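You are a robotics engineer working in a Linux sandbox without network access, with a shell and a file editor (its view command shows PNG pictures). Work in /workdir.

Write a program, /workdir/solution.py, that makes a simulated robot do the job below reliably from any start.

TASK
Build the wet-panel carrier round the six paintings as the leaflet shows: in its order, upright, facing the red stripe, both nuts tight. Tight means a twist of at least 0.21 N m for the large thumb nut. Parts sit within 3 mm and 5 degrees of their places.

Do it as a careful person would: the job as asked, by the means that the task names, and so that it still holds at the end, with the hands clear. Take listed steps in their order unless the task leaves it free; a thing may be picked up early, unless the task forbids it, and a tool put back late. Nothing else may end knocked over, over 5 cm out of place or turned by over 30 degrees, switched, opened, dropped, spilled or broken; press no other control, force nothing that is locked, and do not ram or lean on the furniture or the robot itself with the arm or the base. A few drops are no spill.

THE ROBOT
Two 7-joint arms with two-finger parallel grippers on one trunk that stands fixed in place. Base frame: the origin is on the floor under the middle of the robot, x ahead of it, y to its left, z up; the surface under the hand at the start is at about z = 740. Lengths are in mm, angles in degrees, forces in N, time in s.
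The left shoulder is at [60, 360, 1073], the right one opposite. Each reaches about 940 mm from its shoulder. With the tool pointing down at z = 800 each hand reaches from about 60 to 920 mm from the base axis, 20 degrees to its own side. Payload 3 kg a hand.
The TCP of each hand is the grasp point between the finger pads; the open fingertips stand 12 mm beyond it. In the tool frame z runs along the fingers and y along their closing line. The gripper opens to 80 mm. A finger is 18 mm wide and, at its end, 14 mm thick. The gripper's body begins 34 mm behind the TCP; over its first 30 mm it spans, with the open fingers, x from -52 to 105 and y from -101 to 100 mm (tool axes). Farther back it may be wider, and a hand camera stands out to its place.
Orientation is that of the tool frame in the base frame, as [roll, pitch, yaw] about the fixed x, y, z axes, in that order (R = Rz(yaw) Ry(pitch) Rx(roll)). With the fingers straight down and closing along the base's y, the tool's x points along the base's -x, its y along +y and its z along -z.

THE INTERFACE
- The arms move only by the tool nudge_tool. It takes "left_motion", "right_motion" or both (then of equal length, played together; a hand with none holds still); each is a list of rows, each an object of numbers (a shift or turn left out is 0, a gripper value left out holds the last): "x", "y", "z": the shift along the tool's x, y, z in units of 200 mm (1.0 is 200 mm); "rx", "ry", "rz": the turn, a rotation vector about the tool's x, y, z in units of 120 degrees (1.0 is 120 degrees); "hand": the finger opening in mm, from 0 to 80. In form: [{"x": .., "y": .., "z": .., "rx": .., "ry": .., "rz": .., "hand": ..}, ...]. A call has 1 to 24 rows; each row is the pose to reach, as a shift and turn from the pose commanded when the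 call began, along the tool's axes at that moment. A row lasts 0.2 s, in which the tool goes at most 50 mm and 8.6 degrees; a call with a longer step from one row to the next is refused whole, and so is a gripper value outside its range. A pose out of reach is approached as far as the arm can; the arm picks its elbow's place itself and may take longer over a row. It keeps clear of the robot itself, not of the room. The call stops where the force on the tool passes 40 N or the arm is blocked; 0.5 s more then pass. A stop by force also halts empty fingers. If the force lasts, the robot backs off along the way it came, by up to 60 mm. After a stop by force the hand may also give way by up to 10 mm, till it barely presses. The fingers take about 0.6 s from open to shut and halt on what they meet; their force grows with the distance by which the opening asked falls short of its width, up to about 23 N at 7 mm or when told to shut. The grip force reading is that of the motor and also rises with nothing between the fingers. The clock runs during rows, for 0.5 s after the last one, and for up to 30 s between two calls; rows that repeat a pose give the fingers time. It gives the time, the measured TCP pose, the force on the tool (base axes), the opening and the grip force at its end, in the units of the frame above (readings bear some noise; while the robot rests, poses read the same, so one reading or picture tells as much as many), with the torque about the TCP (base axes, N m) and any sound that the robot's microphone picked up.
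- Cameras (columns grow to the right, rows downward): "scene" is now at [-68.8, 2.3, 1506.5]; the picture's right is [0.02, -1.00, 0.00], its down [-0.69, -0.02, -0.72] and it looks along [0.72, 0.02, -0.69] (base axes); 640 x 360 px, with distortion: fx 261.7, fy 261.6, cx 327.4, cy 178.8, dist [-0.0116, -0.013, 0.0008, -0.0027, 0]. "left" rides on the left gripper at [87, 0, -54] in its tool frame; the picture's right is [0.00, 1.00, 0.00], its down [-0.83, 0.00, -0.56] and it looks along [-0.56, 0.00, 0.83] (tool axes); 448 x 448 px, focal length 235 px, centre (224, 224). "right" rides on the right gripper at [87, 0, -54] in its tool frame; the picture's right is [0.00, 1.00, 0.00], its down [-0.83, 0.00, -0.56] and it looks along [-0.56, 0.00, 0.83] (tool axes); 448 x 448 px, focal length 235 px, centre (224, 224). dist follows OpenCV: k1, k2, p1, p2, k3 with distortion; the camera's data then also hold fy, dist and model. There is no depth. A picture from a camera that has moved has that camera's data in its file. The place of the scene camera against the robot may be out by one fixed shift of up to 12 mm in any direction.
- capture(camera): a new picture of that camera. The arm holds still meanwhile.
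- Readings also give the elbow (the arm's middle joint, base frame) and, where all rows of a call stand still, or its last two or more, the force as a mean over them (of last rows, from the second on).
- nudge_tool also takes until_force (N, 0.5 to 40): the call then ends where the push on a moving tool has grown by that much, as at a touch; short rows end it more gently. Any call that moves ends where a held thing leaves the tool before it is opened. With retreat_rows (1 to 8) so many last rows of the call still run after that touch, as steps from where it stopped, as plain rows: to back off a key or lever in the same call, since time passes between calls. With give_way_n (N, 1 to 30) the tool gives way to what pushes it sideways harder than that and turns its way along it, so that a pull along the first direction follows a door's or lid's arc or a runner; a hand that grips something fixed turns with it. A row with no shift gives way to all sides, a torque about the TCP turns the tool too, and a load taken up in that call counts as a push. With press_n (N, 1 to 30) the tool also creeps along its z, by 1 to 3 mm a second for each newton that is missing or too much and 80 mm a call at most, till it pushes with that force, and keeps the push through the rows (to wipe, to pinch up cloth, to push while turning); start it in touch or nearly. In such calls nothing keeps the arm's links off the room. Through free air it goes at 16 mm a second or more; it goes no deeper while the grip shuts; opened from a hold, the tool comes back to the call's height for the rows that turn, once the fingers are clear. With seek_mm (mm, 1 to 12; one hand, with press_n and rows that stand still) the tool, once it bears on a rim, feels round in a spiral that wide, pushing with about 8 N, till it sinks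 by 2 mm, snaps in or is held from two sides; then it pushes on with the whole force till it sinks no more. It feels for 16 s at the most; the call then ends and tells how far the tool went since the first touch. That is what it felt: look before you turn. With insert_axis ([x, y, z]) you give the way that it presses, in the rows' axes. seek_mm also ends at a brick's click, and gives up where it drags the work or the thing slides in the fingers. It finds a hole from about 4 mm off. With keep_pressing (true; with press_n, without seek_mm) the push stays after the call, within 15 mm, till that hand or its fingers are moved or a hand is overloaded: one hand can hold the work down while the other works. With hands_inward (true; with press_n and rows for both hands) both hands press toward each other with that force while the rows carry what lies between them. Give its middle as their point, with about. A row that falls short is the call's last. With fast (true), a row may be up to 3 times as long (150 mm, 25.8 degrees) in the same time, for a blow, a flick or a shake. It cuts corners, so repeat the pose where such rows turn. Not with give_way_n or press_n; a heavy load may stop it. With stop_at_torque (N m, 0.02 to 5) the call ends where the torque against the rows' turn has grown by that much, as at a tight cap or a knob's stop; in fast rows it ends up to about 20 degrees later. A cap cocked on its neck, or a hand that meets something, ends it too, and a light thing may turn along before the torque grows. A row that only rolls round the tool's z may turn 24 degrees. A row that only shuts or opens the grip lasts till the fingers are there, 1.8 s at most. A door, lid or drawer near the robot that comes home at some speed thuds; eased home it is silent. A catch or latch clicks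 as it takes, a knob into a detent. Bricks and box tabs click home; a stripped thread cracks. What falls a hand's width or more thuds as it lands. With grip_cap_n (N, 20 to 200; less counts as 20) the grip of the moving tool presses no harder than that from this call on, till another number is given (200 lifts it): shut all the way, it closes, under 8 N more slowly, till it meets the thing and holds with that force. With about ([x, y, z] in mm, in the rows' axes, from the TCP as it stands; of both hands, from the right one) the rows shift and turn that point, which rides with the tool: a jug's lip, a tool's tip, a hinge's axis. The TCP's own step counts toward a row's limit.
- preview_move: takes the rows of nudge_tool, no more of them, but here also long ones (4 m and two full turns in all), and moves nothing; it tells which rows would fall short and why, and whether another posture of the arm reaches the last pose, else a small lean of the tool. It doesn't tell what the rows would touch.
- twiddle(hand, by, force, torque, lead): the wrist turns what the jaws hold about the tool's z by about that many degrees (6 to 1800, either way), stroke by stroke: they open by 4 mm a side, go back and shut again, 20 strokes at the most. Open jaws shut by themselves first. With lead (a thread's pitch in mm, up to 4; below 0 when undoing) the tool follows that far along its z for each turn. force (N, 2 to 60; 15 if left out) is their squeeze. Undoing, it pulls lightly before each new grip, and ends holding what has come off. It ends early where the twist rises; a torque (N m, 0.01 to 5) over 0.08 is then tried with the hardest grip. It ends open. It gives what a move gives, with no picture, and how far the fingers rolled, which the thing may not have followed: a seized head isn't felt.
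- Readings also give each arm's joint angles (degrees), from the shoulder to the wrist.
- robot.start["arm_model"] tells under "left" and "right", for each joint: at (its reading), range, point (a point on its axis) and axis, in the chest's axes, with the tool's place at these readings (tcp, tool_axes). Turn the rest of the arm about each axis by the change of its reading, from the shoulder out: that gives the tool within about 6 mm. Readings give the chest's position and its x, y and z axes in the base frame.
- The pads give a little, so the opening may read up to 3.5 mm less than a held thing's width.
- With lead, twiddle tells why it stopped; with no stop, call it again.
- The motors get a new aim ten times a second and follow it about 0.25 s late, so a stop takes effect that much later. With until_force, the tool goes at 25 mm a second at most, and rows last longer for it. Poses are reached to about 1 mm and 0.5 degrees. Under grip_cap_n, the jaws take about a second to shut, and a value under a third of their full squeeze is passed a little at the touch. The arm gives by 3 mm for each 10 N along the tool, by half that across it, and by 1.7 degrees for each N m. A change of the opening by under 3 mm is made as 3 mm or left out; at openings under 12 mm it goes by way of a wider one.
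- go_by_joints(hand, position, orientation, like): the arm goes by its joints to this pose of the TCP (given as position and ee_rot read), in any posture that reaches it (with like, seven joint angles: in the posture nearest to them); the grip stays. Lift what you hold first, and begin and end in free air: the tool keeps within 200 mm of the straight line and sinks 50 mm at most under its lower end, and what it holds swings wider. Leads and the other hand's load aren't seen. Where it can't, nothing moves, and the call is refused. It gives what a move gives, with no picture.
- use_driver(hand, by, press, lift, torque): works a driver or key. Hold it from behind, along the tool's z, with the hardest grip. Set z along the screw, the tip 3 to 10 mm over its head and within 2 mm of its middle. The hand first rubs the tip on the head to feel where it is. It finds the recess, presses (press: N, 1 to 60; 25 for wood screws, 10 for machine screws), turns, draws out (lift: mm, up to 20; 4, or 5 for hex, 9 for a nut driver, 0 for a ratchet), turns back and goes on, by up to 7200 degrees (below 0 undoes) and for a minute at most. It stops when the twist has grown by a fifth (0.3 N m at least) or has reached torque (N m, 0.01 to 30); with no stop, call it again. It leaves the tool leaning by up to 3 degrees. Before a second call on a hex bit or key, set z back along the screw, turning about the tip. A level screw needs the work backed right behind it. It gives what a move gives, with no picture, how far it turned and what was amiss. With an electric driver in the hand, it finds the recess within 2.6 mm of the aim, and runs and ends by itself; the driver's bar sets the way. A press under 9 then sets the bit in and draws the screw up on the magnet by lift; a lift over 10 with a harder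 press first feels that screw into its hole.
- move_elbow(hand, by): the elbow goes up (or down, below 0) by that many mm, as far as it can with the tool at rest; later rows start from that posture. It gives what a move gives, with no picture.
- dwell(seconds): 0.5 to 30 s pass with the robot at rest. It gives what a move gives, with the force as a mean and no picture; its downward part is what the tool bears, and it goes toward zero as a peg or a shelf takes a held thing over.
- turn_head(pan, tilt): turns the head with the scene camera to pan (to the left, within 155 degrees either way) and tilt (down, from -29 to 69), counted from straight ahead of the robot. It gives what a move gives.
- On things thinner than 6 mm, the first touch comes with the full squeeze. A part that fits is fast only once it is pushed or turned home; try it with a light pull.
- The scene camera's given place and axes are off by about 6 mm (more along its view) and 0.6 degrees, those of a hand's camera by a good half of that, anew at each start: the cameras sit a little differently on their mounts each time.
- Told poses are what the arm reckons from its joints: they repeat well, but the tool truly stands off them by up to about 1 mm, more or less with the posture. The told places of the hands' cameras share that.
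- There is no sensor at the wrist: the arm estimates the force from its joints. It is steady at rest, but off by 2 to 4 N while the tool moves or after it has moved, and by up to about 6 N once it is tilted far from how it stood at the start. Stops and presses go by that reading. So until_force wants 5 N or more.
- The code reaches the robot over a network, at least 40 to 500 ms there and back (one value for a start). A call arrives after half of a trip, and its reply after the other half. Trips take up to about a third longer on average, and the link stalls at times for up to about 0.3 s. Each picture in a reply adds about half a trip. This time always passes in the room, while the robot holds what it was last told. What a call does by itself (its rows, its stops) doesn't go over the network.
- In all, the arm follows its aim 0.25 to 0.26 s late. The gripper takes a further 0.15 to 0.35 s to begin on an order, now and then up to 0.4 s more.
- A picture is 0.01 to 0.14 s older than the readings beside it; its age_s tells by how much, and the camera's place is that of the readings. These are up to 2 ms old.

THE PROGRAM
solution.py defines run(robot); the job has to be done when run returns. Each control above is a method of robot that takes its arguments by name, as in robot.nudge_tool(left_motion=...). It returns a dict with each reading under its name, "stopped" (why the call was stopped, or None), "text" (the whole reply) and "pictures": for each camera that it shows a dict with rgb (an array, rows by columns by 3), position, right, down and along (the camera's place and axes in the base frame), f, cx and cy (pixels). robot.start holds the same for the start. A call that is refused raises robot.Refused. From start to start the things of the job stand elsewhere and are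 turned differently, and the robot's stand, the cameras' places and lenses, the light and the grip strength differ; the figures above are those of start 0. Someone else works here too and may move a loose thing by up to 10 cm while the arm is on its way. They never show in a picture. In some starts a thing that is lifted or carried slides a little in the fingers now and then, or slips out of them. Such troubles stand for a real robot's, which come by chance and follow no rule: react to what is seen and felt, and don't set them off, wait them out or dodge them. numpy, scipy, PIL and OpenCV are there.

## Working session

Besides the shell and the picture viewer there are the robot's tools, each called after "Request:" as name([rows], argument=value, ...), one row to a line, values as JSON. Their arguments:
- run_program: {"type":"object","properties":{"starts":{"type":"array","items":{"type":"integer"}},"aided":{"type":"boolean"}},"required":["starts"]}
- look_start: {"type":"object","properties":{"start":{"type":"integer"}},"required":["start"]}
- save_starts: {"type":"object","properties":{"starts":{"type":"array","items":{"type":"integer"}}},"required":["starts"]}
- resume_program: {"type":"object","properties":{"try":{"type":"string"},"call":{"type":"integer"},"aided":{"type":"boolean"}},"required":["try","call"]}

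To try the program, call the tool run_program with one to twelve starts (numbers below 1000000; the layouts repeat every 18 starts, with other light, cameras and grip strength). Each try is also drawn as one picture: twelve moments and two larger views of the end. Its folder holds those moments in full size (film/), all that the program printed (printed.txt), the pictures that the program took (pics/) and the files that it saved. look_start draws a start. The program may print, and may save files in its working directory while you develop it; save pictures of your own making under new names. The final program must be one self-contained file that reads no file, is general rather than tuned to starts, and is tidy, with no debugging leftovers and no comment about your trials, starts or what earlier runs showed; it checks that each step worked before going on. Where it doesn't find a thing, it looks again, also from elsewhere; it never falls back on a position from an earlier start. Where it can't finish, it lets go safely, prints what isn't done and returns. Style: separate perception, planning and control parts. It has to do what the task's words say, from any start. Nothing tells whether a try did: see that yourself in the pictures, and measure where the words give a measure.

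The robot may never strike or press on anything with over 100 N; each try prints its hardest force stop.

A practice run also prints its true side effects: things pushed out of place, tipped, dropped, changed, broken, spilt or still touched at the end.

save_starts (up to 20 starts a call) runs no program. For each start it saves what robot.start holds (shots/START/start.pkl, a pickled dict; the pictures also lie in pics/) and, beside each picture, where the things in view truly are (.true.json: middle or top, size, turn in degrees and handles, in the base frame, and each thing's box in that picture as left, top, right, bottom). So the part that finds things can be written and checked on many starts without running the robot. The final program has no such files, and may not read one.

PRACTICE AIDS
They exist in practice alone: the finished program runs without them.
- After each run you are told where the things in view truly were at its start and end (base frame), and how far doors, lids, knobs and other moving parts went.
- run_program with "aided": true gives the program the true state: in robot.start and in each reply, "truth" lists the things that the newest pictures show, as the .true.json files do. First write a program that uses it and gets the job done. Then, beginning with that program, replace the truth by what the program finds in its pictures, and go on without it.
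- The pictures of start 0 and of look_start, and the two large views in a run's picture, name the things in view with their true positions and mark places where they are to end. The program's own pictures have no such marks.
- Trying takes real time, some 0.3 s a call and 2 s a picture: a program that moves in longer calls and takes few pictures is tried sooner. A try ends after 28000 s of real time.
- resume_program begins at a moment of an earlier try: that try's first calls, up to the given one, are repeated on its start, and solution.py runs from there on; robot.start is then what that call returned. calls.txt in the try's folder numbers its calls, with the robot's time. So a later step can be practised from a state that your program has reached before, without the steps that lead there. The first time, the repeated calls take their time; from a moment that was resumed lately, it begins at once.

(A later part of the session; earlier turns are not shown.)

```bash
cd /workdir; cat src/e_planning.py
```

```text
# =====================================================================================
# Planning: grips, places and the site to build on
# =====================================================================================

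Grip = namedtuple("Grip", "cost end pose")
Choice = namedtuple("Choice", "cost hand part grip seat")
Chore = namedtuple("Chore", "part goal")
Stroke = namedtuple("Stroke", "hand grip side shift poses")

# For each kind: the opening to come with, the width between the pads, the opening to let go with, the
# lift that frees it, and the heights above its seat at which it goes in and at which it may be let go.
Handling = namedtuple("Handling", "opening width release lift entry drop")
HANDLING = {
    "wall": Handling(44, 16, 30, 18, 14, 0),
    "guard": Handling(16, 4, 12, 22, 120, 35),
    "painting": Handling(24, 4, 12, 22, 120, 19),
    "bar": Handling(70, 48, 62, 12, 54, 0),
    "handle": Handling(34, 12.4, 26, 12, 42, 0),
    "nut": Handling(44, 27, 38, 12, 25, 7),
    "floor": Handling(36, 6, 30, 0, 0, 0),
}
SMALL = ("nut", "handle", "bar")

# The leaflet's steps: the name of the part, and its places on the floor, each with the poses that fill it.
LEAFLET = [("wall", [[frame(side * WALL_X, 0, FLOOR_TOP, 90 + 90 * side)] for side in (-1, 1)]),
           ("guard", [[frame(0, y, FLOOR_TOP, turn) for turn in (0, 180)] for y in GROOVE_Y[[0, -1]]])]
LEAFLET += [(colour + " painting", [[frame(0, y, FLOOR_TOP)]])
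            for colour, y in zip(("purple", "blue", "green", "yellow", "orange", "red"), GROOVE_Y[1:])]
LEAFLET += [("bar", [[frame(0, 0, BAR_SEAT, turn) for turn in (0, 180)]]),
            ("handle", [[frame(0, 0, HANDLE_SEAT, turn) for turn in (0, 180)]]),
            ("nut", [[frame(side * ROD_X, 0, NUT_SEAT, turn) for turn in range(0, 360, 45)] for side in (-1, 1)])]


def grip_list(ends, *ways):
    """Grips from each end of a part. A way is a cost, a shift along the part, a height and a lean."""
    return sorted((Grip(cost, end, frame(yaw=end) @ tool_pose(shift, 0, height, 0, lean))
                   for end in ends for cost, shift, height, lean in ways), key=lambda grip: grip.cost)


GRIPS = {
    "wall": grip_list((90, -90), (0, -27, 107, 0), (1, -45, 107, 0), (2, 27, 107, 0), (3, -45, 107, 15)),
    "guard": grip_list((0, 180), (0, 76, 33, -55), (0.5, 78, 35, -48), (1.5, 79, 38, -38)),
    "painting": grip_list((0, 180), (0, 0, 96, 0), (1, -20, 96, 0)),
    "bar": grip_list((0, 180), (0, -30, 13.5, 0), (0.5, -52, 13.5, 0), (0.5, -5, 13.5, 0), (1.5, 25, 13.5, 0),
                     (2, 52, 13.5, 0), (2, -48, 15.5, 15), (3, 45, 16.5, -30)),
    "handle": grip_list((0, 180), (0, -22, 44.5, 0), (0.5, 0, 44.5, 0), (1.5, 22, 44.5, 0), (2, -22, 44.5, 15)),
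    "nut": grip_list(range(0, 360, 15), (0, 0, 17, 0), (2, -1, 17, 14), (2, 1, 17, -14), (4, 2, 17, -28)),
    "floor": grip_list(range(0, 360, 30), (0, 0, 143, 0), (1, 0, 143, -18), (2, 0, 143, -35), (2, 0, 150, 0)),
}
# Half the angle of one turn of a nut, and how far behind a drawn rod the floor's point of turning lies.
SWING = 44.0
TRAIL = 245.0


def upright_grip(grip):
    """The grip in the middle of a guard that follows the one at its corner."""
    return frame(yaw=grip.end) @ tool_pose(0, 0, 33, 0, -20)


def perch(seat):
    """Where a guard stands on the walls, beside its groove, while the fingers slide to its middle."""
    return frame(0, -9 * np.sign(seat[1, 3]), WALL_HEIGHT) @ seat


def empty_room(hand, parts):
    return Room(hand, parts, PARK, {name: 80.0 for name in HANDS})


def strain(room, poses, opening, enough=12.0):
    """The cost of coming near the limits of reach and room at these poses; infinite beyond them."""
    reach = min(reach_left(room.hand, pose) for pose in poses)
    if reach < 4:
        return np.inf
    spare = min(room.spare(pose, opening, loaded=False) for pose in poses)
    return np.inf if spare < 2 else (max(24 - reach, 0) / 10) ** 2 + (max(enough - spare, 0) / 5) ** 2


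def taking_poses(pose, grip, kind):
    tool = pose @ grip.pose
    return [tool, tool @ frame(z=-25), raised(tool, HANDLING[kind].lift + 15)]


def seating_strain(room, kind, grip, floor, seat):
    """The cost of bringing a part to its seat with a grip."""
    handling = HANDLING[kind]
    if floor is None:
        return strain(room, taking_poses(seat, grip, kind), handling.release)
    held = upright_grip(grip) if kind == "guard" else grip.pose
    poses = [raised(floor @ seat @ held, height) for height in (handling.drop, handling.entry)]
    if kind == "guard":
        poses.append(floor @ perch(seat) @ grip.pose)
    return strain(room, poses, handling.release, 4.0)


def choose(parts, part, seats, floor=None, moved=None):
    """The best hand, grip and seat for a part. The seats count from the floor's pose, or else lie on the table.

    moved is a holder that goes along with the part.
    """
    best = Choice(np.inf, None, part, None, None)
    for hand in HANDS:
        room = empty_room(hand, [thing for thing in parts if not thing.rides_on(moved or part)])
        bias = np.linalg.norm(part.world()[:3, 3] - shoulder(hand)) / 2000
        for grip in GRIPS[part.kind]:
            if grip.cost + bias >= best.cost:
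                break
            cost = grip.cost + bias + strain(room, taking_poses(part.world(), grip, part.kind), HANDLING[part.kind].opening)
            for seat in seats:
                total = cost + seating_strain(room, part.kind, grip, floor, seat) if cost < best.cost else np.inf
                if total < best.cost:
                    best = Choice(total, hand, part, grip, seat)
    return best


def of_kind(parts, *kinds):
    return [part for part in parts if part.kind in kinds]


def floor_of(parts):
    return of_kind(parts, "floor")[0]


def open_steps(parts):
    """The leaflet's steps that are still to do: the parts that are left for each, and its empty places."""
    floor = floor_of(parts)
    for name, places in LEAFLET:
        named = [part for part in parts if part.name == name]
        empty = [seats for seats in places
                 if not any(part.parent is floor and np.linalg.norm((part.pose - seats[0])[:2, 3]) < 8 for part in named)]
        if empty:
            yield [part for part in named if part.parent is not floor], empty


def next_choice(parts, left, places):
    """The first move of the cheapest pairing of the parts that are left for a step with its places."""
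    floor, pairings = floor_of(parts).pose, []
    for order in itertools.permutations(left):
        choices = sorted((choose(parts, part, seats, floor) for part, seats in zip(order, places)), key=lambda c: c.cost)
        pairings.append((sum(min(choice.cost, 1000) for choice in choices), choices[0]))
    return min(pairings, key=lambda pairing: pairing[0])[1]


def turning_choice(parts, side):
    """The cost, the hand and the yaw on the floor about which it can turn a nut to and fro."""
    floor, answers = floor_of(parts).pose, []
    for hand, yaw in itertools.product(HANDS, (0, 180)):
        poses = [floor @ tool_pose(side * ROD_X, 0, NUT_SEAT + 20, yaw + turn) for turn in (-SWING, 0, SWING)]
        answers.append((strain(empty_room(hand, of_kind(parts, "leaflet")), poses, 38)
                        - min(reach_left(hand, pose) for pose in poses) / 2000, hand, yaw))
    return min(answers)


def rehearse(parts):
    """Puts the walls and panels among these parts in their places. Returns the cost, and the hand's boxes at the grips."""
    total, boxes = sum(turning_choice(parts, side)[0] for side in (-1, 1)), []
    while total < np.inf:
        left, places = next(open_steps(parts), ([], []))
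        if not left or left[0].kind in SMALL:
            break
        choice = next_choice(parts, left, places)
        total += choice.cost
        if choice.hand:
            taking, leaving = (pose @ choice.grip.pose for pose in (choice.part.world(), floor_of(parts).pose @ choice.seat))
            boxes += [(taking, PALM_BOXES), (taking, finger_boxes(HANDLING[choice.part.kind].opening))]
            if choice.part.kind == "guard":
                boxes.append((leaving @ inverse(choice.grip.pose) @ upright_grip(choice.grip), PALM_BOXES))
            choice.part.parent, choice.part.pose = floor_of(parts), choice.seat
    return total, boxes


def loose(parts):
    """The small parts that lie on the table."""
    return [part for part in of_kind(parts, *SMALL) if part.parent is None]


def footprints(parts, base, poses):
    """The boxes of a thing on the table and of all that it bears, at each of the poses."""
    return [(pose @ inverse(base.pose) @ part.world(), part.shape.hull) for pose in poses for part in parts if part.rides_on(base)]


def bounding_area(parts):
    """The corners of the rectangle that holds the parts, all of which is known to be table."""
    corners = np.concatenate([apply(part.world(), box_corners(np.array(part.shape.bounds))) for part in parts])
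    return corners[:, :2].min(0), corners[:, :2].max(0)


def lies_in(area, part, pose):
    """Whether a part keeps to the area, save for a rim so narrow that it would stand firm at a table's edge."""
    corners = apply(pose, box_corners(np.array(part.shape.bounds)) * 0.8)[:, :2]
    return bool((corners >= area[0]).all() and (corners <= area[1]).all())


def rack_goal(parts, rack):
    """Where a rack has to be drawn to, across its paintings' faces, for all of them to be in reach; None if they are."""
    def reach(pose):
        return min((max(min(reach_left(hand, tool) for tool in taking_poses(pose @ part.pose, grip, "painting"))
                        for hand in HANDS for grip in GRIPS["painting"])
                    for part in of_kind(parts, "painting") if part.parent is rack), default=np.inf)

    poses = [rack.pose @ frame(y=shift) for shift in sorted(range(-150, 151, 5), key=abs)]
    return None if reach(rack.pose) > 8 else next((pose for pose in poses if reach(pose) > 24), None)


def rods_of(floor):
    return apply(floor, [(-ROD_X, 0, 0), (ROD_X, 0, 0)])


def site_miss(floor, site):
    return np.linalg.norm(rods_of(floor) - rods_of(site), axis=1)


def drawn(floor, side, shift):
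    """The floor's poses while one of its rods is drawn by a shift; it follows like a trailer."""
    rod, tail = apply(floor, [(side * ROD_X, 0, 0), (side * (ROD_X - TRAIL), 0, 0)])
    count, poses = int(np.linalg.norm(shift) / 12) + 1, []
    for _ in range(count):
        rod = rod + shift / count
        ahead = unit(rod - tail)
        tail = rod - TRAIL * ahead
        poses.append(frame(*(rod - ROD_X * ahead), np.degrees(np.arctan2(side * ahead[1], side * ahead[0]))))
    return poses


def next_stroke(parts, floor, site):
    """The pull at a rod that takes the floor from this pose nearest to its site; None if no rod can be held."""
    options = []
    for side, miss in zip((-1, 1), rods_of(site) - rods_of(floor)):
        shift = miss * min(1, 55 / max(abs(miss @ floor[:3, 1]), 1), 130 / max(np.linalg.norm(miss), 1))
        poses = drawn(floor, side, shift)
        options.append((np.linalg.norm(site_miss(poses[-1], site)), side, shift, poses))
    others = [part for part in parts if not part.rides_on(floor_of(parts))]
    for left, side, shift, poses in sorted(options, key=lambda option: option[0]):
        if left > np.linalg.norm(site_miss(floor, site)) - 3:
            break
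        best = (np.inf, None, None)
        for hand in HANDS:
            room = empty_room(hand, others)
            for grip in GRIPS["floor"]:
                tool = floor @ frame(side * ROD_X) @ grip.pose
                cost = grip.cost + np.linalg.norm(tool[:3, 3] - shoulder(hand)) / 2000 + abs(wrap(grip.end - 90 - 90 * side)) / 400
                if cost < best[0]:
                    cost += strain(room, [tool, tool @ frame(z=-60), frame(*shift) @ tool], HANDLING["floor"].opening)
                    best = min(best, (cost, hand, frame(side * ROD_X) @ grip.pose), key=lambda answer: answer[0])
        if best[1]:
            return Stroke(best[1], best[2], side, shift, poses)
    return None


def floor_way(parts, site, fixed):
    """The number of strokes and the floor's poses on its way to a site, clear of the fixed solids; None if there is none."""
    floor = floor_of(parts)
    poses, wanted = [floor.pose], min(Solids(footprints(parts, floor, [floor.pose])).gap_to(fixed) - 2, 12)
    for count in range(9):
        if site_miss(poses[-1], site).max() < 7:
            return count, poses[1:] + [site] * (count > 0)
        stroke = next_stroke(parts, poses[-1], site)
        if stroke is None or Solids(footprints(parts, floor, stroke.poses)).gap_to(fixed) < wanted:
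            break
        poses += stroke.poses
    return None


def likely_sites(parts, area, fixed):
    """Poses of the floor at which both hands reach all over it, with a rough cost; the cheapest first."""
    floor, small = floor_of(parts), [Solids.of_parts([part]) for part in loose(parts)]
    sites = [(0.0, floor.pose)]
    for dx, dy, turn in itertools.product(range(-220, 101, 20), range(-200, 201, 25), (0, -12, 12, -25, 25, -40, 40)):
        site = frame(dx, dy) @ floor.pose @ frame(yaw=turn)
        reach = min(max(reach_left(hand, site @ tool_pose(0, y, 230, yaw)) for yaw in (0, 180)) for hand in HANDS for y in (-45, 45))
        if reach > 4 and lies_in(area, floor, site) and site_miss(floor.pose, site).max() > 15:
            solids = Solids(footprints(parts, floor, [site]))
            if solids.gap_to(fixed) > 14:
                sites.append((2 + site_miss(floor.pose, site).sum() / 80 + 3 * (max(24 - reach, 0) / 10) ** 2
                              + sum(3 * (solids.gap_to(part) < 12) for part in small), site))
    return sorted(sites, key=lambda entry: entry[0])


def later_cost(built, part):
    """The cost of taking a small part to its seat, once the parts that come before it have gone."""
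    gone = [thing for thing in loose(built) if SMALL.index(thing.kind) > SMALL.index(part.kind)]
    return min(choose([thing for thing in built if thing not in gone], part, seats, floor_of(built).pose).cost
               for name, places in LEAFLET if name == part.name for seats in places)


def free_spot(now, built, index, area, keep_out):
    """A pose on the table to which a small part can be put now, and from where it can be taken later."""
    part, twin = now[index], built[index]
    others = Solids.of_parts([thing for thing in now if thing is not part])
    grid = itertools.product(np.arange(area[0][0], area[1][0], 14), np.arange(area[0][1], area[1][1], 25))
    spots = [frame(x, y, TABLE, yaw) for x, y in grid for yaw in ([0] if part.kind == "nut" else (90, 60, 120, 0))]
    best, tried = (np.inf, None), []
    for spot in sorted(spots, key=lambda spot: np.linalg.norm(spot[:3, 3] - part.pose[:3, 3])):
        solids = Solids([(spot, part.shape.hull)])
        gap = min(solids.gap_to(keep_out), solids.gap_to(others)) if lies_in(area, part, spot) else 0
        if gap < 16:
            continue
        twin.pose = spot
        cost = later_cost(built, twin) + max(30 - gap, 0) / 10
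        if cost < best[0]:
            cost += choose(now, part, [spot, spot @ frame(yaw=180)]).cost - first_cost(now, part)
        best = min(best, (cost, spot), key=lambda answer: answer[0])
        tried.append(cost)
        if best[0] < 1.2 + len(tried) / 25:
            break
    twin.pose = part.pose
    return best[1]


def first_cost(parts, part):
    """The cost of taking a part from where it is."""
    return choose(parts, part, [part.world()]).cost


def clearing(parts, area, goals, sweep):
    """What it costs to build with the floor and the racks at their goals, and the small parts to put aside first."""
    now, swept = copy.deepcopy(parts), Solids(sweep)
    in_way = [part for part in loose(now) if Solids.of_parts([part]).gap_to(swept) < 10]
    for absent in (in_way, loose(now)):
        built = copy.deepcopy(now)
        for part, goal in goals:
            built[parts.index(part)].pose = goal
        cost, boxes = rehearse([twin for part, twin in zip(now, built) if part not in absent])
        if cost < np.inf:
            break
    else:
        return np.inf, []
    hands, chores = Solids(boxes), []
    keep_out = Solids(sweep + boxes + footprints(built, floor_of(built), [floor_of(built).pose]))
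    for _ in range(6):
        costs = {index: later_cost(built, built[index]) for index, part in enumerate(now) if part in loose(now)}
        troubled = [index for index in costs if costs[index] > 6 or now[index] in in_way
                    or Solids.of_parts([now[index]]).gap_to(hands) < 2]
        if not troubled:
            return cost + sum(costs.values()) + 3 * len(chores), chores
        movable = (index for index in troubled if first_cost(now, now[index]) < np.inf)
        index, spot = next(((index, spot) for index in movable for spot in [free_spot(now, built, index, area, keep_out)]
                            if spot is not None), (None, None))
        if spot is None:
            break
        now[index].pose = built[index].pose = spot
        in_way = [part for part in in_way if part is not now[index]]
        chores.append(Chore(parts[index], spot))
    return np.inf, []


def feasible(parts):
    """Whether all the open steps can be done with things as they stand."""
    built = copy.deepcopy(parts)
    return rehearse(built)[0] < np.inf and all(later_cost(built, part) < np.inf for part in loose(built))


def preparation(parts, area):
    """The chores that bring everything within reach: small parts aside, the floor to its site, the racks nearer.

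    None if no way is found.
    """
    floor = floor_of(parts)
    pulls = [Chore(rack, goal) for rack in of_kind(parts, "rack") for goal in [rack_goal(parts, rack)] if goal is not None]
    rack_sweep = [box for rack, goal in pulls for box in footprints(parts, rack, [rack.pose, goal])]
    fixed = Solids(rack_sweep + [(part.world(), part.shape.hull) for part in parts
                                 if not part.rides_on(floor) and part.kind not in SMALL])
    best, rehearsed = (np.inf, None), 0
    for rough, site in likely_sites(parts, area, fixed):
        if rough > best[0] or rehearsed >= (8 if best[1] else 40):
            break
        found = floor_way(parts, site, fixed)
        if found is None:
            continue
        count, poses = found
        drags = [Chore(floor, site)] * (count > 0) + pulls
        cost, chores = clearing(parts, area, drags, rack_sweep + footprints(parts, floor, poses))
        DEBUG.append(("site", rough, site, count, cost, len(chores)))  #dbg
        best = min(best, (cost + 1.5 * count, chores + drags if cost < np.inf else None), key=lambda answer: answer[0])
        rehearsed += 1
    return best[1]
```

```bash
cd /workdir; cat src/d_geometry.py; cat dev/x.py dev/y.py dev/mk.sh dev/n.sh dev/e18.py
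```

```text
# =====================================================================================
# Planning: reach and clearance
# =====================================================================================

SIDE = {"left": 1.0, "right": -1.0}
DOWN = np.diag([-1.0, 1.0, -1.0, 1.0])


def tool_pose(x, y, z, yaw=0.0, lean=0.0):
    """A tool that points down. At yaw 0 its camera looks along x; a lean lowers the camera's side."""
    return frame(x, y, z, yaw, -lean) @ DOWN


PARK = {hand: tool_pose(330, 620 * SIDE[hand], 1100) for hand in HANDS}


def shoulder(hand):
    return np.array([60.0, 360.0 * SIDE[hand], 1073.0])


def swing_and_yaw(hand, pose):
    """The tool's lean as a rotation vector, and its yaw counted the way round that the wrist allows."""
    axis = np.cross(-Z, pose[:3, 2])
    swing = unit(axis + 1e-12) * np.degrees(np.arctan2(np.linalg.norm(axis), -pose[2, 2]))
    yaw = yaw_of(from_twist(np.r_[0, 0, 0, -swing]) @ pose @ DOWN)
    away = pose[:3, 3] - shoulder(hand)
    middle = np.degrees(np.arctan2(away[1], away[0])) - 45 * SIDE[hand]
    return swing, middle + wrap(yaw - middle)


def forearm(hand, pose):
    """The wrist's middle and the way from it to the flange, with the elbow up."""
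    along = pose[:3, 2]
    flange = pose[:3, 3] - 207 * along
    heading = unit((flange - shoulder(hand)) * [1, 1, 0]) - 0.45 * Z
    outward = unit(heading - (heading @ along) * along)
    return flange - 88 * outward, outward, unit(heading)


def reach_left(hand, pose):
    """How much is to spare at the nearest of the arm's limits, in mm; a degree of a joint counts as 3.

    A stretched arm rolls its tool farther than the wrist alone can, by swinging its elbow aside.
    """
    wrist, outward, heading = forearm(hand, pose)
    along = pose[:3, 2]
    stretch = np.linalg.norm(wrist - shoulder(hand))
    roll = np.degrees(np.arctan2(-pose[:3, 1] @ outward, -pose[:3, 0] @ outward))
    bend = np.degrees(np.arccos(heading @ along))
    rolling = 160 + min(max(stretch - 470, 0) / 6, 24) - abs(wrap(roll + 45 * SIDE[hand]))
    return min(719 - stretch, stretch - 230, 3 * rolling, 3 * (bend - 12))


def blend(hand, start, end, share):
    """A pose on the straight way between two poses of a tool."""
    (swing0, yaw0), (swing1, yaw1) = swing_and_yaw(hand, start), swing_and_yaw(hand, end)
    if np.linalg.norm(to_twist(inverse(start) @ end)[3:]) < 25:
        yaw1 = yaw0 + wrap(yaw1 - yaw0)
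    place = start[:3, 3] + share * (end[:3, 3] - start[:3, 3])
    return from_twist(np.r_[place, swing0 + share * (swing1 - swing0)]) @ frame(yaw=yaw0 + share * (yaw1 - yaw0)) @ DOWN


def way(hand, poses, step, turn):
    """Poses along the given ones, at most a step and a turn apart; the first is left out."""
    result = []
    for start, end in zip(poses, poses[1:]):
        sample = np.abs(to_twist(inverse(start) @ blend(hand, start, end, 0.01))) * 100
        count = int(np.ceil(max(np.linalg.norm(sample[:3]) / step, np.linalg.norm(sample[3:]) / turn, 1e-3)))
        result += [blend(hand, start, end, (k + 1) / count) for k in range(count)]
    return result


class Linkage:
    """The joints of one arm."""

    def __init__(self, model, chest):
        self.at, self.limits = np.array(model["at"]), np.array(model["range"])
        self.points, self.axes = apply(chest, model["point"]), unit(np.array(model["axis"]) @ chest[:3, :3].T)
        tool = np.eye(4)
        tool[:3, :3], tool[:3, 3] = Rotation.from_matrix(np.transpose(model["tool_axes"])).as_matrix(), model["tcp"]
        self.tool = chest @ tool

    def forward(self, angles):
        """The tool's pose at these joint angles, and its shift and turn for a degree of each joint."""
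        turns = Rotation.from_rotvec(self.axes * (angles - self.at)[:, None], degrees=True).as_matrix()
        chain, points, axes = np.eye(4), [], []
        for turn, point, axis in zip(turns, self.points, self.axes):
            points.append(apply(chain, point))
            axes.append(chain[:3, :3] @ axis)
            chain = chain @ np.r_[np.c_[turn, point - turn @ point], [[0, 0, 0, 1]]]
        pose = chain @ self.tool
        return pose, np.c_[np.radians(np.cross(axes, pose[:3, 3] - np.array(points))), axes].T

    def easy_posture(self, hand, pose):
        """The joint angles for a pose, with the elbow as nearly above the line from shoulder to wrist as the roll allows."""
        angles = np.array([0.0, 10, 0, 115, 0, 55, 0])
        for goal in way(hand, [self.forward(angles)[0], pose], 150.0, 25.0) + [pose] * 4:
            self._approach(angles, goal, fixed=2)
        excess = angles[6] - np.clip(angles[6], self.limits[6, 0] + 1, self.limits[6, 1] - 1)
        for share in [1 / 8] * 8 + [0] * 3 if excess else []:
            angles[6] -= share * excess
            self._approach(angles, pose, fixed=6)
        return np.clip(angles, *self.limits.T)

    def _approach(self, angles, goal, fixed):
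        now, rates = self.forward(angles)
        miss = np.r_[goal[:3, 3] - now[:3, 3], to_twist(goal @ inverse(now))[3:]]
        rates[:, fixed] = 0
        angles += np.linalg.solve(rates.T @ rates + 0.001 * np.eye(7), rates.T @ miss)


class Solids:
    """Boxes placed in the room."""

    def __init__(self, placed):
        placed = list(placed) or [(frame(z=-1000), np.zeros((1, 2, 3)))]
        self.middle = np.concatenate([apply(pose, boxes.mean(1)) for pose, boxes in placed])
        self.half = np.concatenate([(boxes[:, 1] - boxes[:, 0]) / 2 for _, boxes in placed])
        self.axes = np.concatenate([np.tile(pose[:3, :3].T, (len(boxes), 1, 1)) for pose, boxes in placed])

    @classmethod
    def of_parts(cls, parts, tools=None):
        return cls((part.world(tools), part.shape.hull) for part in parts)

    def lowest(self):
        return (self.middle[:, 2] - (np.abs(self.axes[:, :, 2]) * self.half).sum(1)).min()

    def gap_to(self, other, enough=60.0):
        """The gap to other solids, never taken too large and no larger than enough; below 0 they overlap."""
        offset = other.middle[None] - self.middle[:, None]
        radii = np.linalg.norm(self.half, axis=1)[:, None] + np.linalg.norm(other.half, axis=1)
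        i, j = np.nonzero(np.linalg.norm(offset, axis=2) < radii + enough)
        if not len(i):
            return enough
        mine, theirs = self.axes[i], other.axes[j]
        crossed = np.cross(mine[:, :, None], theirs[:, None]).reshape(-1, 9, 3)
        size = np.linalg.norm(crossed, axis=2, keepdims=True)
        tests = np.concatenate([mine, theirs, crossed / np.maximum(size, 1e-3)], axis=1)
        spans = [(np.abs(tests @ axes.transpose(0, 2, 1)) * half[:, None]).sum(2)
                 for axes, half in ((mine, self.half[i]), (theirs, other.half[j]))]
        apart = np.abs((tests * offset[i, j][:, None]).sum(2)) - spans[0] - spans[1]
        apart[:, 6:][size[..., 0] < 1e-3] = -1e3
        return min(apart.max(1).min(), enough)


def arm_boxes(hand, pose):
    """The wrist and the forearm, roughly."""
    wrist = forearm(hand, pose)[0]
    line = wrist - shoulder(hand)
    length = np.clip(np.linalg.norm(line), 200, 718)
    ahead = (length ** 2 + 327 ** 2 - 393 ** 2) / (2 * length)
    rise = np.arctan2(line[2], np.hypot(*line[:2])) - np.arctan2(np.sqrt(327 ** 2 - ahead ** 2), length - ahead)
    link = frame(*wrist, np.degrees(np.arctan2(line[1], line[0])), -np.degrees(rise))
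    return [(pose, np.array([[(-50, -50, -290), (50, 50, -215)]], float)),
            (link, np.array([[(-393, -70, -55), (55, 70, 55)]], float))]


def other(hand):
    return HANDS[1 - HANDS.index(hand)]


class Room:
    """What one hand, and what it holds, has to keep clear of."""

    def __init__(self, hand, parts, tools, gaps, neighbours=None):
        """neighbours are the poses of the other hand to reckon with; its present one if left out."""
        self.hand, self.gap = hand, gaps[hand]
        self.load = [part for part in parts if part.holder == hand]
        self.things = Solids.of_parts([part for part in parts if part.holder is None])
        second, placed = other(hand), []
        for pose in [tools[second]] if neighbours is None else neighbours:
            placed += [(pose, finger_boxes(gaps[second])), (pose, PALM_BOXES)] + arm_boxes(second, pose)
            placed += [(part.world({second: pose}), part.shape.hull) for part in parts if part.holder == second]
        self.neighbour = Solids(placed)

    def spare(self, pose, gap=None, loaded=True):
        """The room left at a pose from the things, from the other arm less a margin, and from the well-known table."""
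        placed = [(pose, finger_boxes(self.gap if gap is None else gap)), (pose, PALM_BOXES)]
        placed += [(part.world({self.hand: pose}), part.shape.hull) for part in self.load if loaded]
        solids = Solids(placed + arm_boxes(self.hand, pose))
        height = solids.lowest() - TABLE
        return min(solids.gap_to(self.things), solids.gap_to(self.neighbour) - 10, 10 * height, height + 10)

    def clear(self, poses, wanted):
        return all(self.spare(pose) >= wanted for pose in poses)

    def routes(self, start, goal, linkage, angles):
        """Ways to a goal over the top of things, the lowest first: a rise, a swing and a descent.

        Each is given as the two poses aloft and the joint angles to swing to, or None for a straight swing.
        """
        near = min(self.spare(start) - 2, self.spare(goal) - 2, 15.0)
        for margin, by_joints in ((35.0, True), (25.0, False), (12.0, True), (5.0, False)):
            for height in np.arange(min(start[2, 3], goal[2, 3]), 1200, 40):
                first, last = self._aloft(start, height), self._aloft(goal, height)
                posture = linkage.easy_posture(self.hand, last) if by_joints else None
                if by_joints:
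                    shares = np.linspace(0, 1, int(np.abs(posture - angles).max() / 4) + 3)
                    leaving = angles + linkage.easy_posture(self.hand, first) - linkage.easy_posture(self.hand, start)
                    swing = [linkage.forward(leaving + share * (posture - leaving))[0] for share in shares]
                else:
                    swing = way(self.hand, [first, last], 25.0, 10.0)
                ends = way(self.hand, [start, first], 15.0, 10.0) + way(self.hand, [goal, last], 15.0, 10.0)
                if self.clear(swing, margin) and self.clear(ends, min(near, margin)):
                    yield first, last, posture
                    break

    def _aloft(self, pose, height):
        """The pose raised to a height and, if need be, drawn in toward the shoulder."""
        pose = raised(pose, max(height - pose[2, 3], 0))
        line = forearm(self.hand, pose)[0] - shoulder(self.hand)
        return frame(*(-unit(line * [1, 1, 0]) * 1.2 * max(np.linalg.norm(line) - 712, 0))) @ pose


def look_pose(target, distance, heading, elevation):
    """The tool pose from which its camera looks at a point, with that heading and from that angle above."""
    pose = tool_pose(0, 0, 0, heading, 55.8 - elevation)
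    eye = pose @ CAMERA_MOUNT
    pose[:3, 3] = np.asarray(target) - distance * eye[:3, 2] - eye[:3, 3]
    return pose


def viewpoints(room, target, headings, distances=(250, 300, 350), elevations=(32, 42, 55)):
    """Tool poses from which the hand can look at a point, the best first; headings are the best ways to look."""
    choices = itertools.product(headings, (0, -18, 18, -36, 36), enumerate(distances), enumerate(elevations))
    for heading, off, (_, distance), (_, elevation) in sorted(choices, key=lambda c: abs(c[1]) / 20 + c[2][0] + c[3][0]):
        pose = look_pose(target, distance, heading + off, elevation)
        if reach_left(room.hand, pose) > 15 and pose[0, 3] > 280 and room.spare(pose, 80) > 20:
            yield pose
# ---- development harness (never part of the final file)
import pickle, time
np.set_printoptions(precision=2, suppress=True, linewidth=200)
SHOTS = []
def log(*a):
    open('log.txt', 'a').write(' '.join(map(str, a)) + '\n')
def desc(T):
    e = Rotation.from_matrix(T[:3, :3]).as_euler('xyz', degrees=True)
    return '(%.2f %.2f %.2f | yaw %.2f p %.2f r %.2f)' % (*T[:3, 3], e[2], e[1], e[0])
class Spy:
    def __init__(s, robot): s.r = robot; s.start = robot.start; s.start.setdefault('arm_model', pickle.load(open('/workdir/shots/3/start.pkl', 'rb'))['arm_model']); s.Refused = robot.Refused; s.n = 0; s.last = robot.start
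    def __getattr__(s, name):
        f = getattr(s.r, name)
        def call(**kw):
            s.n += 1
            try: rep = f(**kw)
            except s.Refused as e: log('  #%d REFUSED' % s.n, name, e); raise
            if name == 'capture':
                rep['readings'] = {k: v for k, v in s.last.items() if k not in ('pictures', 'truth', 'text', 'arm_model')}
                SHOTS.append((str(s.n), kw['camera'], rep)); log('  #%d capture %s shot %d' % (s.n, kw['camera'], len(SHOTS) - 1))
            elif name != 'preview_move':
                s.last = rep
                if name != 'dwell':
                    h = kw.get('hand') or ('left' if 'left_motion' in kw else 'right')
                    log('  #%d %s %s' % (s.n, name[:5], h[0]), len(kw.get(h + '_motion', [])), {k: (np.round(v) if k == 'like' else v) for k, v in kw.items() if 'motion' not in k and k not in ('hand', 'position', 'orientation')} or '', rep[h + '_position'], rep[h + '_ee_rot'], 'F', rep[h + '_contact_force'], 'M', rep[h + '_moment'], 'gap', rep[h + '_finger_gap'], 'q', np.round(rep[h + '_joint angles']).astype(int), 't', rep['t'], rep['stopped'] or '')
                    extra = [l for l in rep['text'].split('\n') if not l.startswith(('t:', 'left_', 'right_', 'chest', 'head', 'left j', 'right j', 'truth', 'stops so far'))]
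                    if extra: log('     ', ' | '.join(extra)[:500])
            return rep
        return call
def save_shots(): pickle.dump(SHOTS, open('shots.pkl', 'wb'))
def truth_scene(start):
    import sys; sys.path.insert(0, '/workdir/dev')
    from truth import things
    T = things(start % 18)
    kinds = {'carrier floor': 'floor', 'grooved end wall': 'wall', 'plywood guard': 'guard', 'landscape painting': 'painting', 'clamping bar': 'bar', 'carrying handle': 'handle', 'large thumb nut': 'nut'}
    out = []
    for t in T:
        if t['name'] not in kinds: continue
        k = kinds[t['name']]
        z = t['foot_top_z'][0] + (TENON if k == 'wall' else 0)
        p = Part(k, frame(t['centre'][0], t['centre'][1], z, t['yaw'])); out.append(p)
        if k == 'wall': out.append(Part('stand', frame(t['centre'][0], t['centre'][1], TABLE, t['yaw'])))
        if k == 'guard': out.append(Part('rack', p.pose @ frame(0, -SLOT_Y[0], -SLOT_FLOOR)))
    return out
def survey(a, start):
    sc = truth_scene(start); V = []
    for h in HANDS: a.move(h, raised(a.tools[h], 1080 - a.tools[h][2, 3]), PARK[h])
    for h in HANDS:
        s = SIDE[h]
        for x, y, z, yaw, pitch in ((480, 520, 1100, -10, -10), (600, 330, 1080, -70, -10), (620, 130, 1100, -30, -20), (600, 130, 1080, 60, -10)):
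            a.move(h, tool_pose(x, y * s + 50, z, yaw * s, pitch)); V.append(a.picture(h))
        a.move(h, PARK[h])
    fr = {p: (3, 3, 0, 0, 0, 2) for p in sc}; fr.update({a.cameras[h]: (3, 3, 3, .4, .4, .4) for h in HANDS})
    refine(V, sc, fr, tolerances=(4, 3, 2, 1))
    fr.update({v: VIEW_SLACK for v in V}); refine(V, sc, fr, tolerances=(1, .7))
    for h in HANDS: log(h, to_twist(a.cameras[h].pose))
    return sc
def dump(a, sc, name):
    idx = {p: i for i, p in enumerate(sc)}
    pickle.dump(dict(parts=[(p.kind, p.pose, idx.get(p.parent, p.parent) if p.parent is not None else None, p.name) for p in sc], cams={k: c.pose for k, c in a.cameras.items()}), open(name + '.pkl', 'wb'))
    log('=== dump', name, 'at call', a.robot.n)
def load(a, path):
    d = pickle.load(open(path, 'rb')); sc = [Part(k, p, par, n) for k, p, par, n in d['parts']]
    for p in sc:
        if isinstance(p.parent, int): p.parent = sc[p.parent]
    for k, p in d['cams'].items(): a.cameras[k].pose = p
    return sc
def run_test(robot):
    try: test(Spy(robot))
    finally: save_shots()
def kind(sc, k, key=lambda p: -p.pose[1, 3]): return sorted([p for p in sc if p.kind == k], key=key)
# ---- notes for the whole job
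job_run = run
def true_of(part, tools=None):
    T = SHOTS[-1][2].get('truth') if SHOTS else None
    if not T: return ''
    W = part.world(tools); lo, hi = part.shape.bounds; c = apply(W, (lo + hi) / 2)
    word = {'nut': 'nut', 'rack': 'slotted', 'stand': 'mortised'}.get(part.kind, part.kind)
    C = [t for t in T if word in t['name']]
    if not C: return 'T none'
    t = min(C, key=lambda t: np.linalg.norm(np.array(t['centre']) - c))
    return 'T d%s yaw %.1f tilt %s' % (np.round(np.array(t['centre']) - c, 1), wrap(t['yaw'] - yaw_of(W), 180), t['tilt'])
def note(tag, *a):
    r = lambda x, n=2: np.round(x, n)
    if tag == 'survey':
        log('N survey', a[0], ' '.join('%s %s' % (d[0], r(max([x[0] for x in d[1]], default=0))) if d[0] not in ('colours', 'details', 'follow', 'site') else str([r(x) if not isinstance(x, str) else x for x in d[1:]]) if d[0] in ('details', 'follow') else '' for d in DEBUG)); DEBUG.clear()
        log('N   ', [(p.name, *r([*p.pose[:2, 3], yaw_of(p.pose)], 0).astype(int).tolist()) for p in a[1].parts if p.parent is None], [to_twist(c.pose) for c in a[1].arms.cameras.values()])
    elif tag == 'sight':
        p, before, V, b = a; log('N sight', p.name, 'base', r(p.base.shift_since(before[0])[[0, 1, 5]], 1), 'own', r(p.shift_since(before[1]), 1) if p is not p.base else '', r(support(V, b.parts, p)), true_of(p))
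    elif tag == 'loose':
        if a[1] < .45: log('N loose', a[0].name, r(a[1]))
    elif tag == 'held':
        p, g, ans = a
        if ans[1][0] > ans[0][0] - .03 or ans[0][0] < .45: log('N held', p.name, r([x[0] for x in ans]), r(to_twist(ans[1][1] @ inverse(g)), 1))
    elif tag == 'over':
        p, base, before, V, b = a; log('N over', p.name, r(p.shift_since(before[0]), 1), r(support(V, b.parts, p)[0]), 'base', r(base.shift_since(before[1])[[0, 1, 5]], 1), true_of(p, b.arms.tools))
    elif tag == 'floor':
        f, pose, sh, am = a; d = f.shift_since(pose)[[0, 1, 5]]
        if sh @ am / am.sum() < .55 or np.abs(d).max() > 1.5: log('N floor', r(d, 1), r(sh @ am / am.sum()), r(am.sum(), 0), true_of(f))
    elif tag == 'seat':
        log('N seat', a[0].name, [(float(r(s)), r(to_twist(inverse(a[1]) @ P)[[2, 4]], 1).tolist()) for s, P in a[2]])
    elif tag == 'confirm':
        log('N confirm', a[0].name, r(a[1], 1), true_of(a[0]))
    elif tag == 'plan':
        log('N plan', None if a[0] is None else [(c.part.name, r([*(c.goal - c.part.pose)[:2, 3], wrap(yaw_of(c.goal) - yaw_of(c.part.pose))], 0).astype(int).tolist()) for c in a[0]]); DEBUG.clear()
    elif tag == 'choice':
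        c, j = a; log('N == choice', c.part.name, c.hand, r(c.cost, 1), c.grip and (c.grip.end, c.grip.cost), 'call', j.arms.robot.n); dump(j.arms, j.parts, 'c%d' % j.arms.robot.n)
    elif tag == 'nutfit':
        n, V, b = a; log('N nutfit', r(n.pose[2, 3], 1), r(support(V, b.parts, n)), true_of(n))
    elif tag == 'stroke':
        log('N stroke', a[0], a[1][2])
    elif tag == 'trouble':
        import traceback; log('N !!!! trouble', a[0], [f.name for f in traceback.extract_tb(a[0].__traceback__)][1:])
    else: log('N', tag, *[x.name if isinstance(x, Part) else r(x, 1) if isinstance(x, (float, np.ndarray)) else x for x in a])
def run(robot):
    try: job_run(Spy(robot))
    finally: save_shots()
#!/bin/bash
cd /workdir; cat src/[a-z]_*.py dev/x.py "$@" > solution.py; python -m py_compile solution.py
#!/bin/bash
# notes of run $1 (start $2), optional grep pattern $3
f=$(ls -d /workdir/runs/$(printf %03d $1)_start$2* | tail -1)
grep '^N' $f/log.txt | sed -e 's/^N //' -e 's/  */ /g' -e 's/np.float64//g' -e 's/\[ /[/g' -e 's/ \]/]/g' | grep -E "${3:-.}"
def test(robot):
    a = Arms(robot); a.picture('left'); a.move('right', look_pose((630, 20, 860), 260, 10, 25)); a.picture('right')
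    for t in SHOTS[0][2]['truth'] + SHOTS[1][2]['truth']:
        if 'wall' in t['name'] or 'guard' in t['name']: log('N', t['name'], t['centre'], t['yaw'], t['tilt'])
def run(robot): run_test(robot)
```

```bash
cd /workdir; cat src/b_vision.py
```

```text
# =====================================================================================
# Perception: fitting poses to edges
# =====================================================================================

class Camera(Posed):
    """What has been learnt about how a camera sits on its mount, as a pose in its told frame."""

    def __init__(self, name):
        self.name, self.pose = name, np.eye(4)


class View(Posed):
    """One picture, with the state of both hands at its time."""

    def __init__(self, camera, picture, tools, gaps):
        self.camera, self.tools, self.gaps = camera, dict(tools), dict(gaps)
        self.focal = np.array([picture["f"], picture.get("fy", picture["f"])], float)
        self.centre = np.array([picture["cx"], picture["cy"]], float) - 0.5
        rgb = np.asarray(picture["rgb"])
        if "dist" in picture:
            matrix = np.array([[self.focal[0], 0, self.centre[0]], [0, self.focal[1], self.centre[1]], [0, 0, 1]])
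            rgb = cv2.undistort(rgb, matrix, np.asarray(picture["dist"], float))
        self.rgb = rgb.astype(np.float32)
        self.size = np.array(rgb.shape[1::-1])
        self.told = camera_pose(picture)
        self.pose = np.eye(4)
        self.free = np.ones(rgb.shape[:2], bool)
        if camera.name in HANDS:
            self.tools[camera.name] = self.told @ inverse(CAMERA_MOUNT)
            self._mask_fingers()

    @property
    def eye(self):
        """The camera's pose: as told, with the mount's correction and this picture's own."""
        return self.told @ self.camera.pose @ self.pose

    def project(self, points, eye=None):
        local = apply(inverse(self.eye if eye is None else eye), points)
        depth = np.maximum(local[..., 2], 1.0)
        return local[..., :2] / depth[..., None] * self.focal + self.centre, depth

    def shows(self, pixels, margin=3):
        inside = ((pixels >= margin) & (pixels < self.size - 1 - margin)).all(-1)
        index = np.where(inside[..., None], np.round(pixels), 0).astype(int)
        return inside & self.free[index[..., 1], index[..., 0]]

    def sample(self, pixels, image=None):
        flat = np.asarray(pixels, np.float32).reshape(len(pixels), -1, 2)
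        values = cv2.remap(self.rgb if image is None else image, flat[..., 0], flat[..., 1], cv2.INTER_LINEAR,
                           borderMode=cv2.BORDER_REPLICATE)
        return values.reshape(pixels.shape[:-1] + values.shape[2:])

    def _mask_fingers(self):
        mask = np.zeros(self.free.shape, np.uint8)
        for box in finger_boxes(self.gaps[self.camera.name]):
            pixels, _ = self.project(box_corners(box), CAMERA_MOUNT @ self.camera.pose)
            cv2.fillConvexPoly(mask, cv2.convexHull(np.round(pixels).astype(np.int32)), 1)
        mask[-40:] = 1
        self.free = cv2.dilate(mask, np.ones((7, 7), np.uint8)) == 0


def camera_pose(picture):
    pose = np.eye(4)
    pose[:3, :3] = Rotation.from_matrix(np.column_stack([picture[k] for k in ("right", "down", "along")])).as_matrix()
    pose[:3, 3] = picture["position"]
    return pose


def box_corners(box):
    return np.array(list(itertools.product(*box.T)))


def hidden(points, view, parts):
    """Which of the points lie behind a part or behind the other hand."""
    solids = [(part.world(view.tools), part.shape.boxes) for part in parts]
    solids += [(view.tools[hand], np.concatenate([finger_boxes(view.gaps[hand]), PALM_BOXES]))
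               for hand in HANDS if hand != view.camera.name]
    blocked = np.zeros(len(points), bool)
    for pose, boxes in solids:
        back = inverse(pose)
        start = apply(back, points)
        ray = apply(back, view.eye[:3, 3]) - start
        ray[np.abs(ray) < 1e-6] = 1e-6
        hull = np.array([[boxes[:, 0].min(0), boxes[:, 1].max(0)]])
        near = np.flatnonzero(crosses(start, ray, hull) & ~blocked)
        blocked[near] = crosses(start[near], ray[near], boxes + [[0.15], [-0.15]])
    return blocked


def crosses(start, ray, boxes):
    ends = (boxes[None] - start[:, None, None]) / ray[:, None, None]
    enter, leave = ends.min(2).max(2), ends.max(2).min(2)
    return ((enter < leave) & (leave > 0) & (enter < 1)).any(1)


class Edges:
    """The pieces of edge that a view should show, and the contrast found across each of them."""

    STEP = 0.5

    def __init__(self, view, parts, scene, reach):
        self.view, self.parts = view, parts
        eye = view.eye[:3, 3]
        columns = []
        for index, part in enumerate(parts):
            pose, pieces = part.world(view.tools), part.shape.pieces
            middle, along = apply(pose, pieces[:, :3]), pieces[:, 3:6] @ pose[:3, :3].T
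            middle += pieces[:, 10:] * unit(np.cross(along, eye - middle) + 1e-9)
            columns.append(np.c_[middle, along * pieces[:, 6:7], pieces[:, 7:10] @ pose[:3, :3].T,
                                 apply(inverse(pose), middle), np.full(len(pieces), index)])
        table = np.vstack(columns)
        pixel, depth = view.project(table[:, :3])
        span = view.project(table[:, :3] + table[:, 3:6] / 2)[0] - view.project(table[:, :3] - table[:, 3:6] / 2)[0]
        length = np.linalg.norm(span, axis=1)
        keep = np.flatnonzero((depth > 25) & (length > 1.5) & view.shows(pixel - span * 0.4) & view.shows(pixel + span * 0.4))
        for shift in (-0.3, 0.3):
            keep = keep[~hidden(table[keep, :3] + shift * table[keep, 3:6], view, scene)]
        table, self.pixel, span, length = table[keep], pixel[keep], span[keep], length[keep]
        self.local, self.owner = table[:, 9:12], table[:, 12].astype(int)
        self.normal = span[:, ::-1] * [1, -1] / length[:, None]
        self.offsets = np.arange(-reach, reach + 0.1, self.STEP)
        self.weight = np.minimum(length / 8, 1.0)
        self.contrast = np.zeros((len(keep), len(self.offsets)))
        if len(keep):
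            self.weight *= np.where(self._crowded(), 0.15, 1.0)
            darker = ((view.project(table[:, :3] + table[:, 6:9])[0] - self.pixel) * self.normal).sum(1)
            self.contrast = self._contrast(span, np.sign(np.round(darker, 2)))

    def _crowded(self):
        """Pieces that run so close beside another that the two blur into one."""
        first, second = cKDTree(self.pixel).query_pairs(9.0, output_type="ndarray").T
        across = np.abs(((self.pixel[first] - self.pixel[second]) * self.normal[first]).sum(1))
        close = (np.abs((self.normal[first] * self.normal[second]).sum(1)) > 0.95) & (across < 2.6) & (across > 0.15)
        crowded = np.zeros(len(self.pixel), bool)
        crowded[first[close]] = crowded[second[close]] = True
        return crowded

    def _contrast(self, span, darker):
        offsets = np.arange(self.offsets[0] - 2.5, self.offsets[-1] + 2.6, self.STEP)
        grid = (self.pixel[:, None, None] + offsets[None, :, None, None] * self.normal[:, None, None]
                + np.linspace(-0.38, 0.38, 7)[None, None, :, None] * span[:, None, None])
        profile = self.view.sample(grid).mean(2)
        slope = gaussian_filter1d(profile, 0.6 / self.STEP, axis=1, order=1)[:, 5:-5] / self.STEP
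        light, warm, green = np.moveaxis(slope @ OPPONENT, -1, 0)
        contrast = np.sqrt(light ** 2 + warm ** 2 + green ** 2)
        contrast *= np.where(light * darker[:, None] > 0, 0.2, 1.0)
        return contrast * np.sqrt(150 / (profile.mean((1, 2))[:, None] + 25))

    def misfit(self):
        """Where the pieces are now expected, as offsets from where they were looked for, and in the room."""
        points = np.zeros_like(self.local)
        for index, part in enumerate(self.parts):
            mine = self.owner == index
            points[mine] = apply(part.world(self.view.tools), self.local[mine])
        return ((self.view.project(points)[0] - self.pixel) * self.normal).sum(1), points

    def jacobian(self, points, item):
        """Change of those offsets with a twist of a part, a camera's mount or a view."""
        view, eye = self.view, self.view.eye
        local = apply(inverse(eye), points)
        scaled = self.normal * view.focal / local[:, 2:]
        gradient = np.c_[scaled, -(scaled * local[:, :2]).sum(1) / local[:, 2]] @ eye[:3, :3].T
        if isinstance(item, Part):
            pose = view.tools[item.parent] if item.held else item.world(view.tools)
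            gradient *= np.array([part.rides_on(item) for part in self.parts])[self.owner][:, None]
        else:
            pose = eye
            gradient *= -float(item is view or item is view.camera)
        return np.c_[gradient @ pose[:3, :3], np.radians(np.cross(points - pose[:3, 3], gradient)) @ pose[:3, :3]]

    def nearest(self, expected, tolerance):
        """Offset and sureness of the edge in the picture that best answers each piece."""
        contrast = self.contrast
        peak = (contrast[:, 1:-1] >= contrast[:, :-2]) & (contrast[:, 1:-1] > contrast[:, 2:])
        closeness = np.exp(-0.5 * ((self.offsets[1:-1] - expected[:, None]) / tolerance) ** 2)
        best = np.argmax(peak * np.sqrt(contrast[:, 1:-1]) * sureness(contrast[:, 1:-1]) * closeness, axis=1) + 1
        rows = np.arange(len(best))
        before, at, after = (contrast[rows, best + k] for k in (-1, 0, 1))
        fine = np.clip(0.5 * (after - before) / np.maximum(2 * at - before - after, 1e-6), -0.5, 0.5)
        return self.offsets[best] + fine * self.STEP, sureness(at) * peak[rows, best - 1]


OPPONENT = np.array([[0.33, 0.8, 0.6], [0.34, 0.0, -1.2], [0.33, -0.8, 0.6]], np.float32)


def sureness(contrast):
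    return contrast ** 2 / (contrast ** 2 + 25.0)


def moving_parts(scene, items):
    return [part for part in scene if any(part.rides_on(item) for item in items)]


def search(views, scene, part, spans, steps):
    """Moves the part to the best pose on a grid of twists in its own frame."""
    axes = [np.arange(-round(span / step), round(span / step) + 1) * step if span else [0.0]
            for span, step in zip(spans, steps)]
    twists = np.array(list(itertools.product(*axes)), np.float32)
    total = np.zeros(len(twists))
    for view in views:
        probe = Edges(view, moving_parts(scene, [part]), scene, 1)
        if not len(probe.pixel):
            continue
        rates = np.abs(probe.jacobian(probe.misfit()[1], part))
        edges = Edges(view, probe.parts, scene, int(np.clip(np.percentile(rates @ spans, 90) + 2, 4, 45)))
        rates = edges.jacobian(edges.misfit()[1], part).astype(np.float32) / edges.STEP
        blur = max(np.median(np.abs(rates) @ (np.array(steps) * (np.array(spans) > 0))) * 0.25, 0.7)
        answer = gaussian_filter1d(sureness(edges.contrast / 1.5), blur, axis=1)
        answer = (answer - answer.mean(1, keepdims=True)) * edges.weight[:, None]
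        answer[:, [0, -1]] = 0
        last = answer.shape[1] - 1
        for piece, rate in zip(answer, rates):
            total += piece[np.clip(twists @ rate + (last / 2 + 0.5), 0, last).astype(int)]
    part.shift(twists[np.argmax(total - 1e-6 * np.abs(twists).sum(1))].astype(float))


def refine(views, scene, freedoms, steady=(), tolerances=(2.0, 1.0, 0.7)):
    """Fits poses to the edges. freedoms gives, for each part, camera or view, how far its six values may be off.

    Parts in steady are taken as known and help to place the cameras.
    Returns the standard error left in each of those values.
    """
    items = list(freedoms)
    parts = moving_parts(scene, [item for item in items if isinstance(item, Part)] + list(steady))
    starts = [item.pose for item in items]
    spread = np.concatenate([freedoms[item] for item in items]).astype(float)
    loose = spread > 0
    prior = 1 / spread[loose] ** 2
    for tolerance in tolerances:
        all_edges = [Edges(view, parts, scene, int(2.5 * tolerance + 2)) for view in views]
        for _ in range(3):
            matrix = np.diag(prior)
            vector = -prior * np.concatenate([item.shift_since(start) for start, item in zip(starts, items)])[loose]
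            for edges in all_edges:
                if not len(edges.pixel):
                    continue
                expected, points = edges.misfit()
                found, sure = edges.nearest(expected, tolerance * 1.5)
                error = found - expected
                weight = edges.weight * sure / (1 + (error / (0.7 * tolerance)) ** 2) ** 2 / 0.5 ** 2
                rates = np.hstack([edges.jacobian(points, item) for item in items])[:, loose]
                matrix += rates.T @ (rates * weight[:, None])
                vector += rates.T @ (weight * error)
            step = np.zeros(len(spread))
            step[loose] = np.linalg.solve(matrix, vector)
            for item, twist in zip(items, step.reshape(-1, 6)):
                item.shift(twist)
    errors = np.zeros(len(spread))
    errors[loose] = np.sqrt(np.diag(np.linalg.inv(matrix)))
    return dict(zip(items, errors.reshape(-1, 6)))


def support(views, scene, part):
    """The share of a part's edges that the views bear out, and how many pieces of edge they should show."""
    agreed = expected = 0.0
    for view in views:
        edges = Edges(view, [part], scene, 3)
        if len(edges.pixel):
            found, sure = edges.nearest(np.zeros(len(edges.pixel)), 1.0)
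            agreed += (edges.weight * np.minimum(1.4 * sure, 1) * np.exp(-0.5 * (found / 0.8) ** 2)).sum()
            expected += edges.weight.sum()
    return agreed / max(expected, 1.0), expected
```

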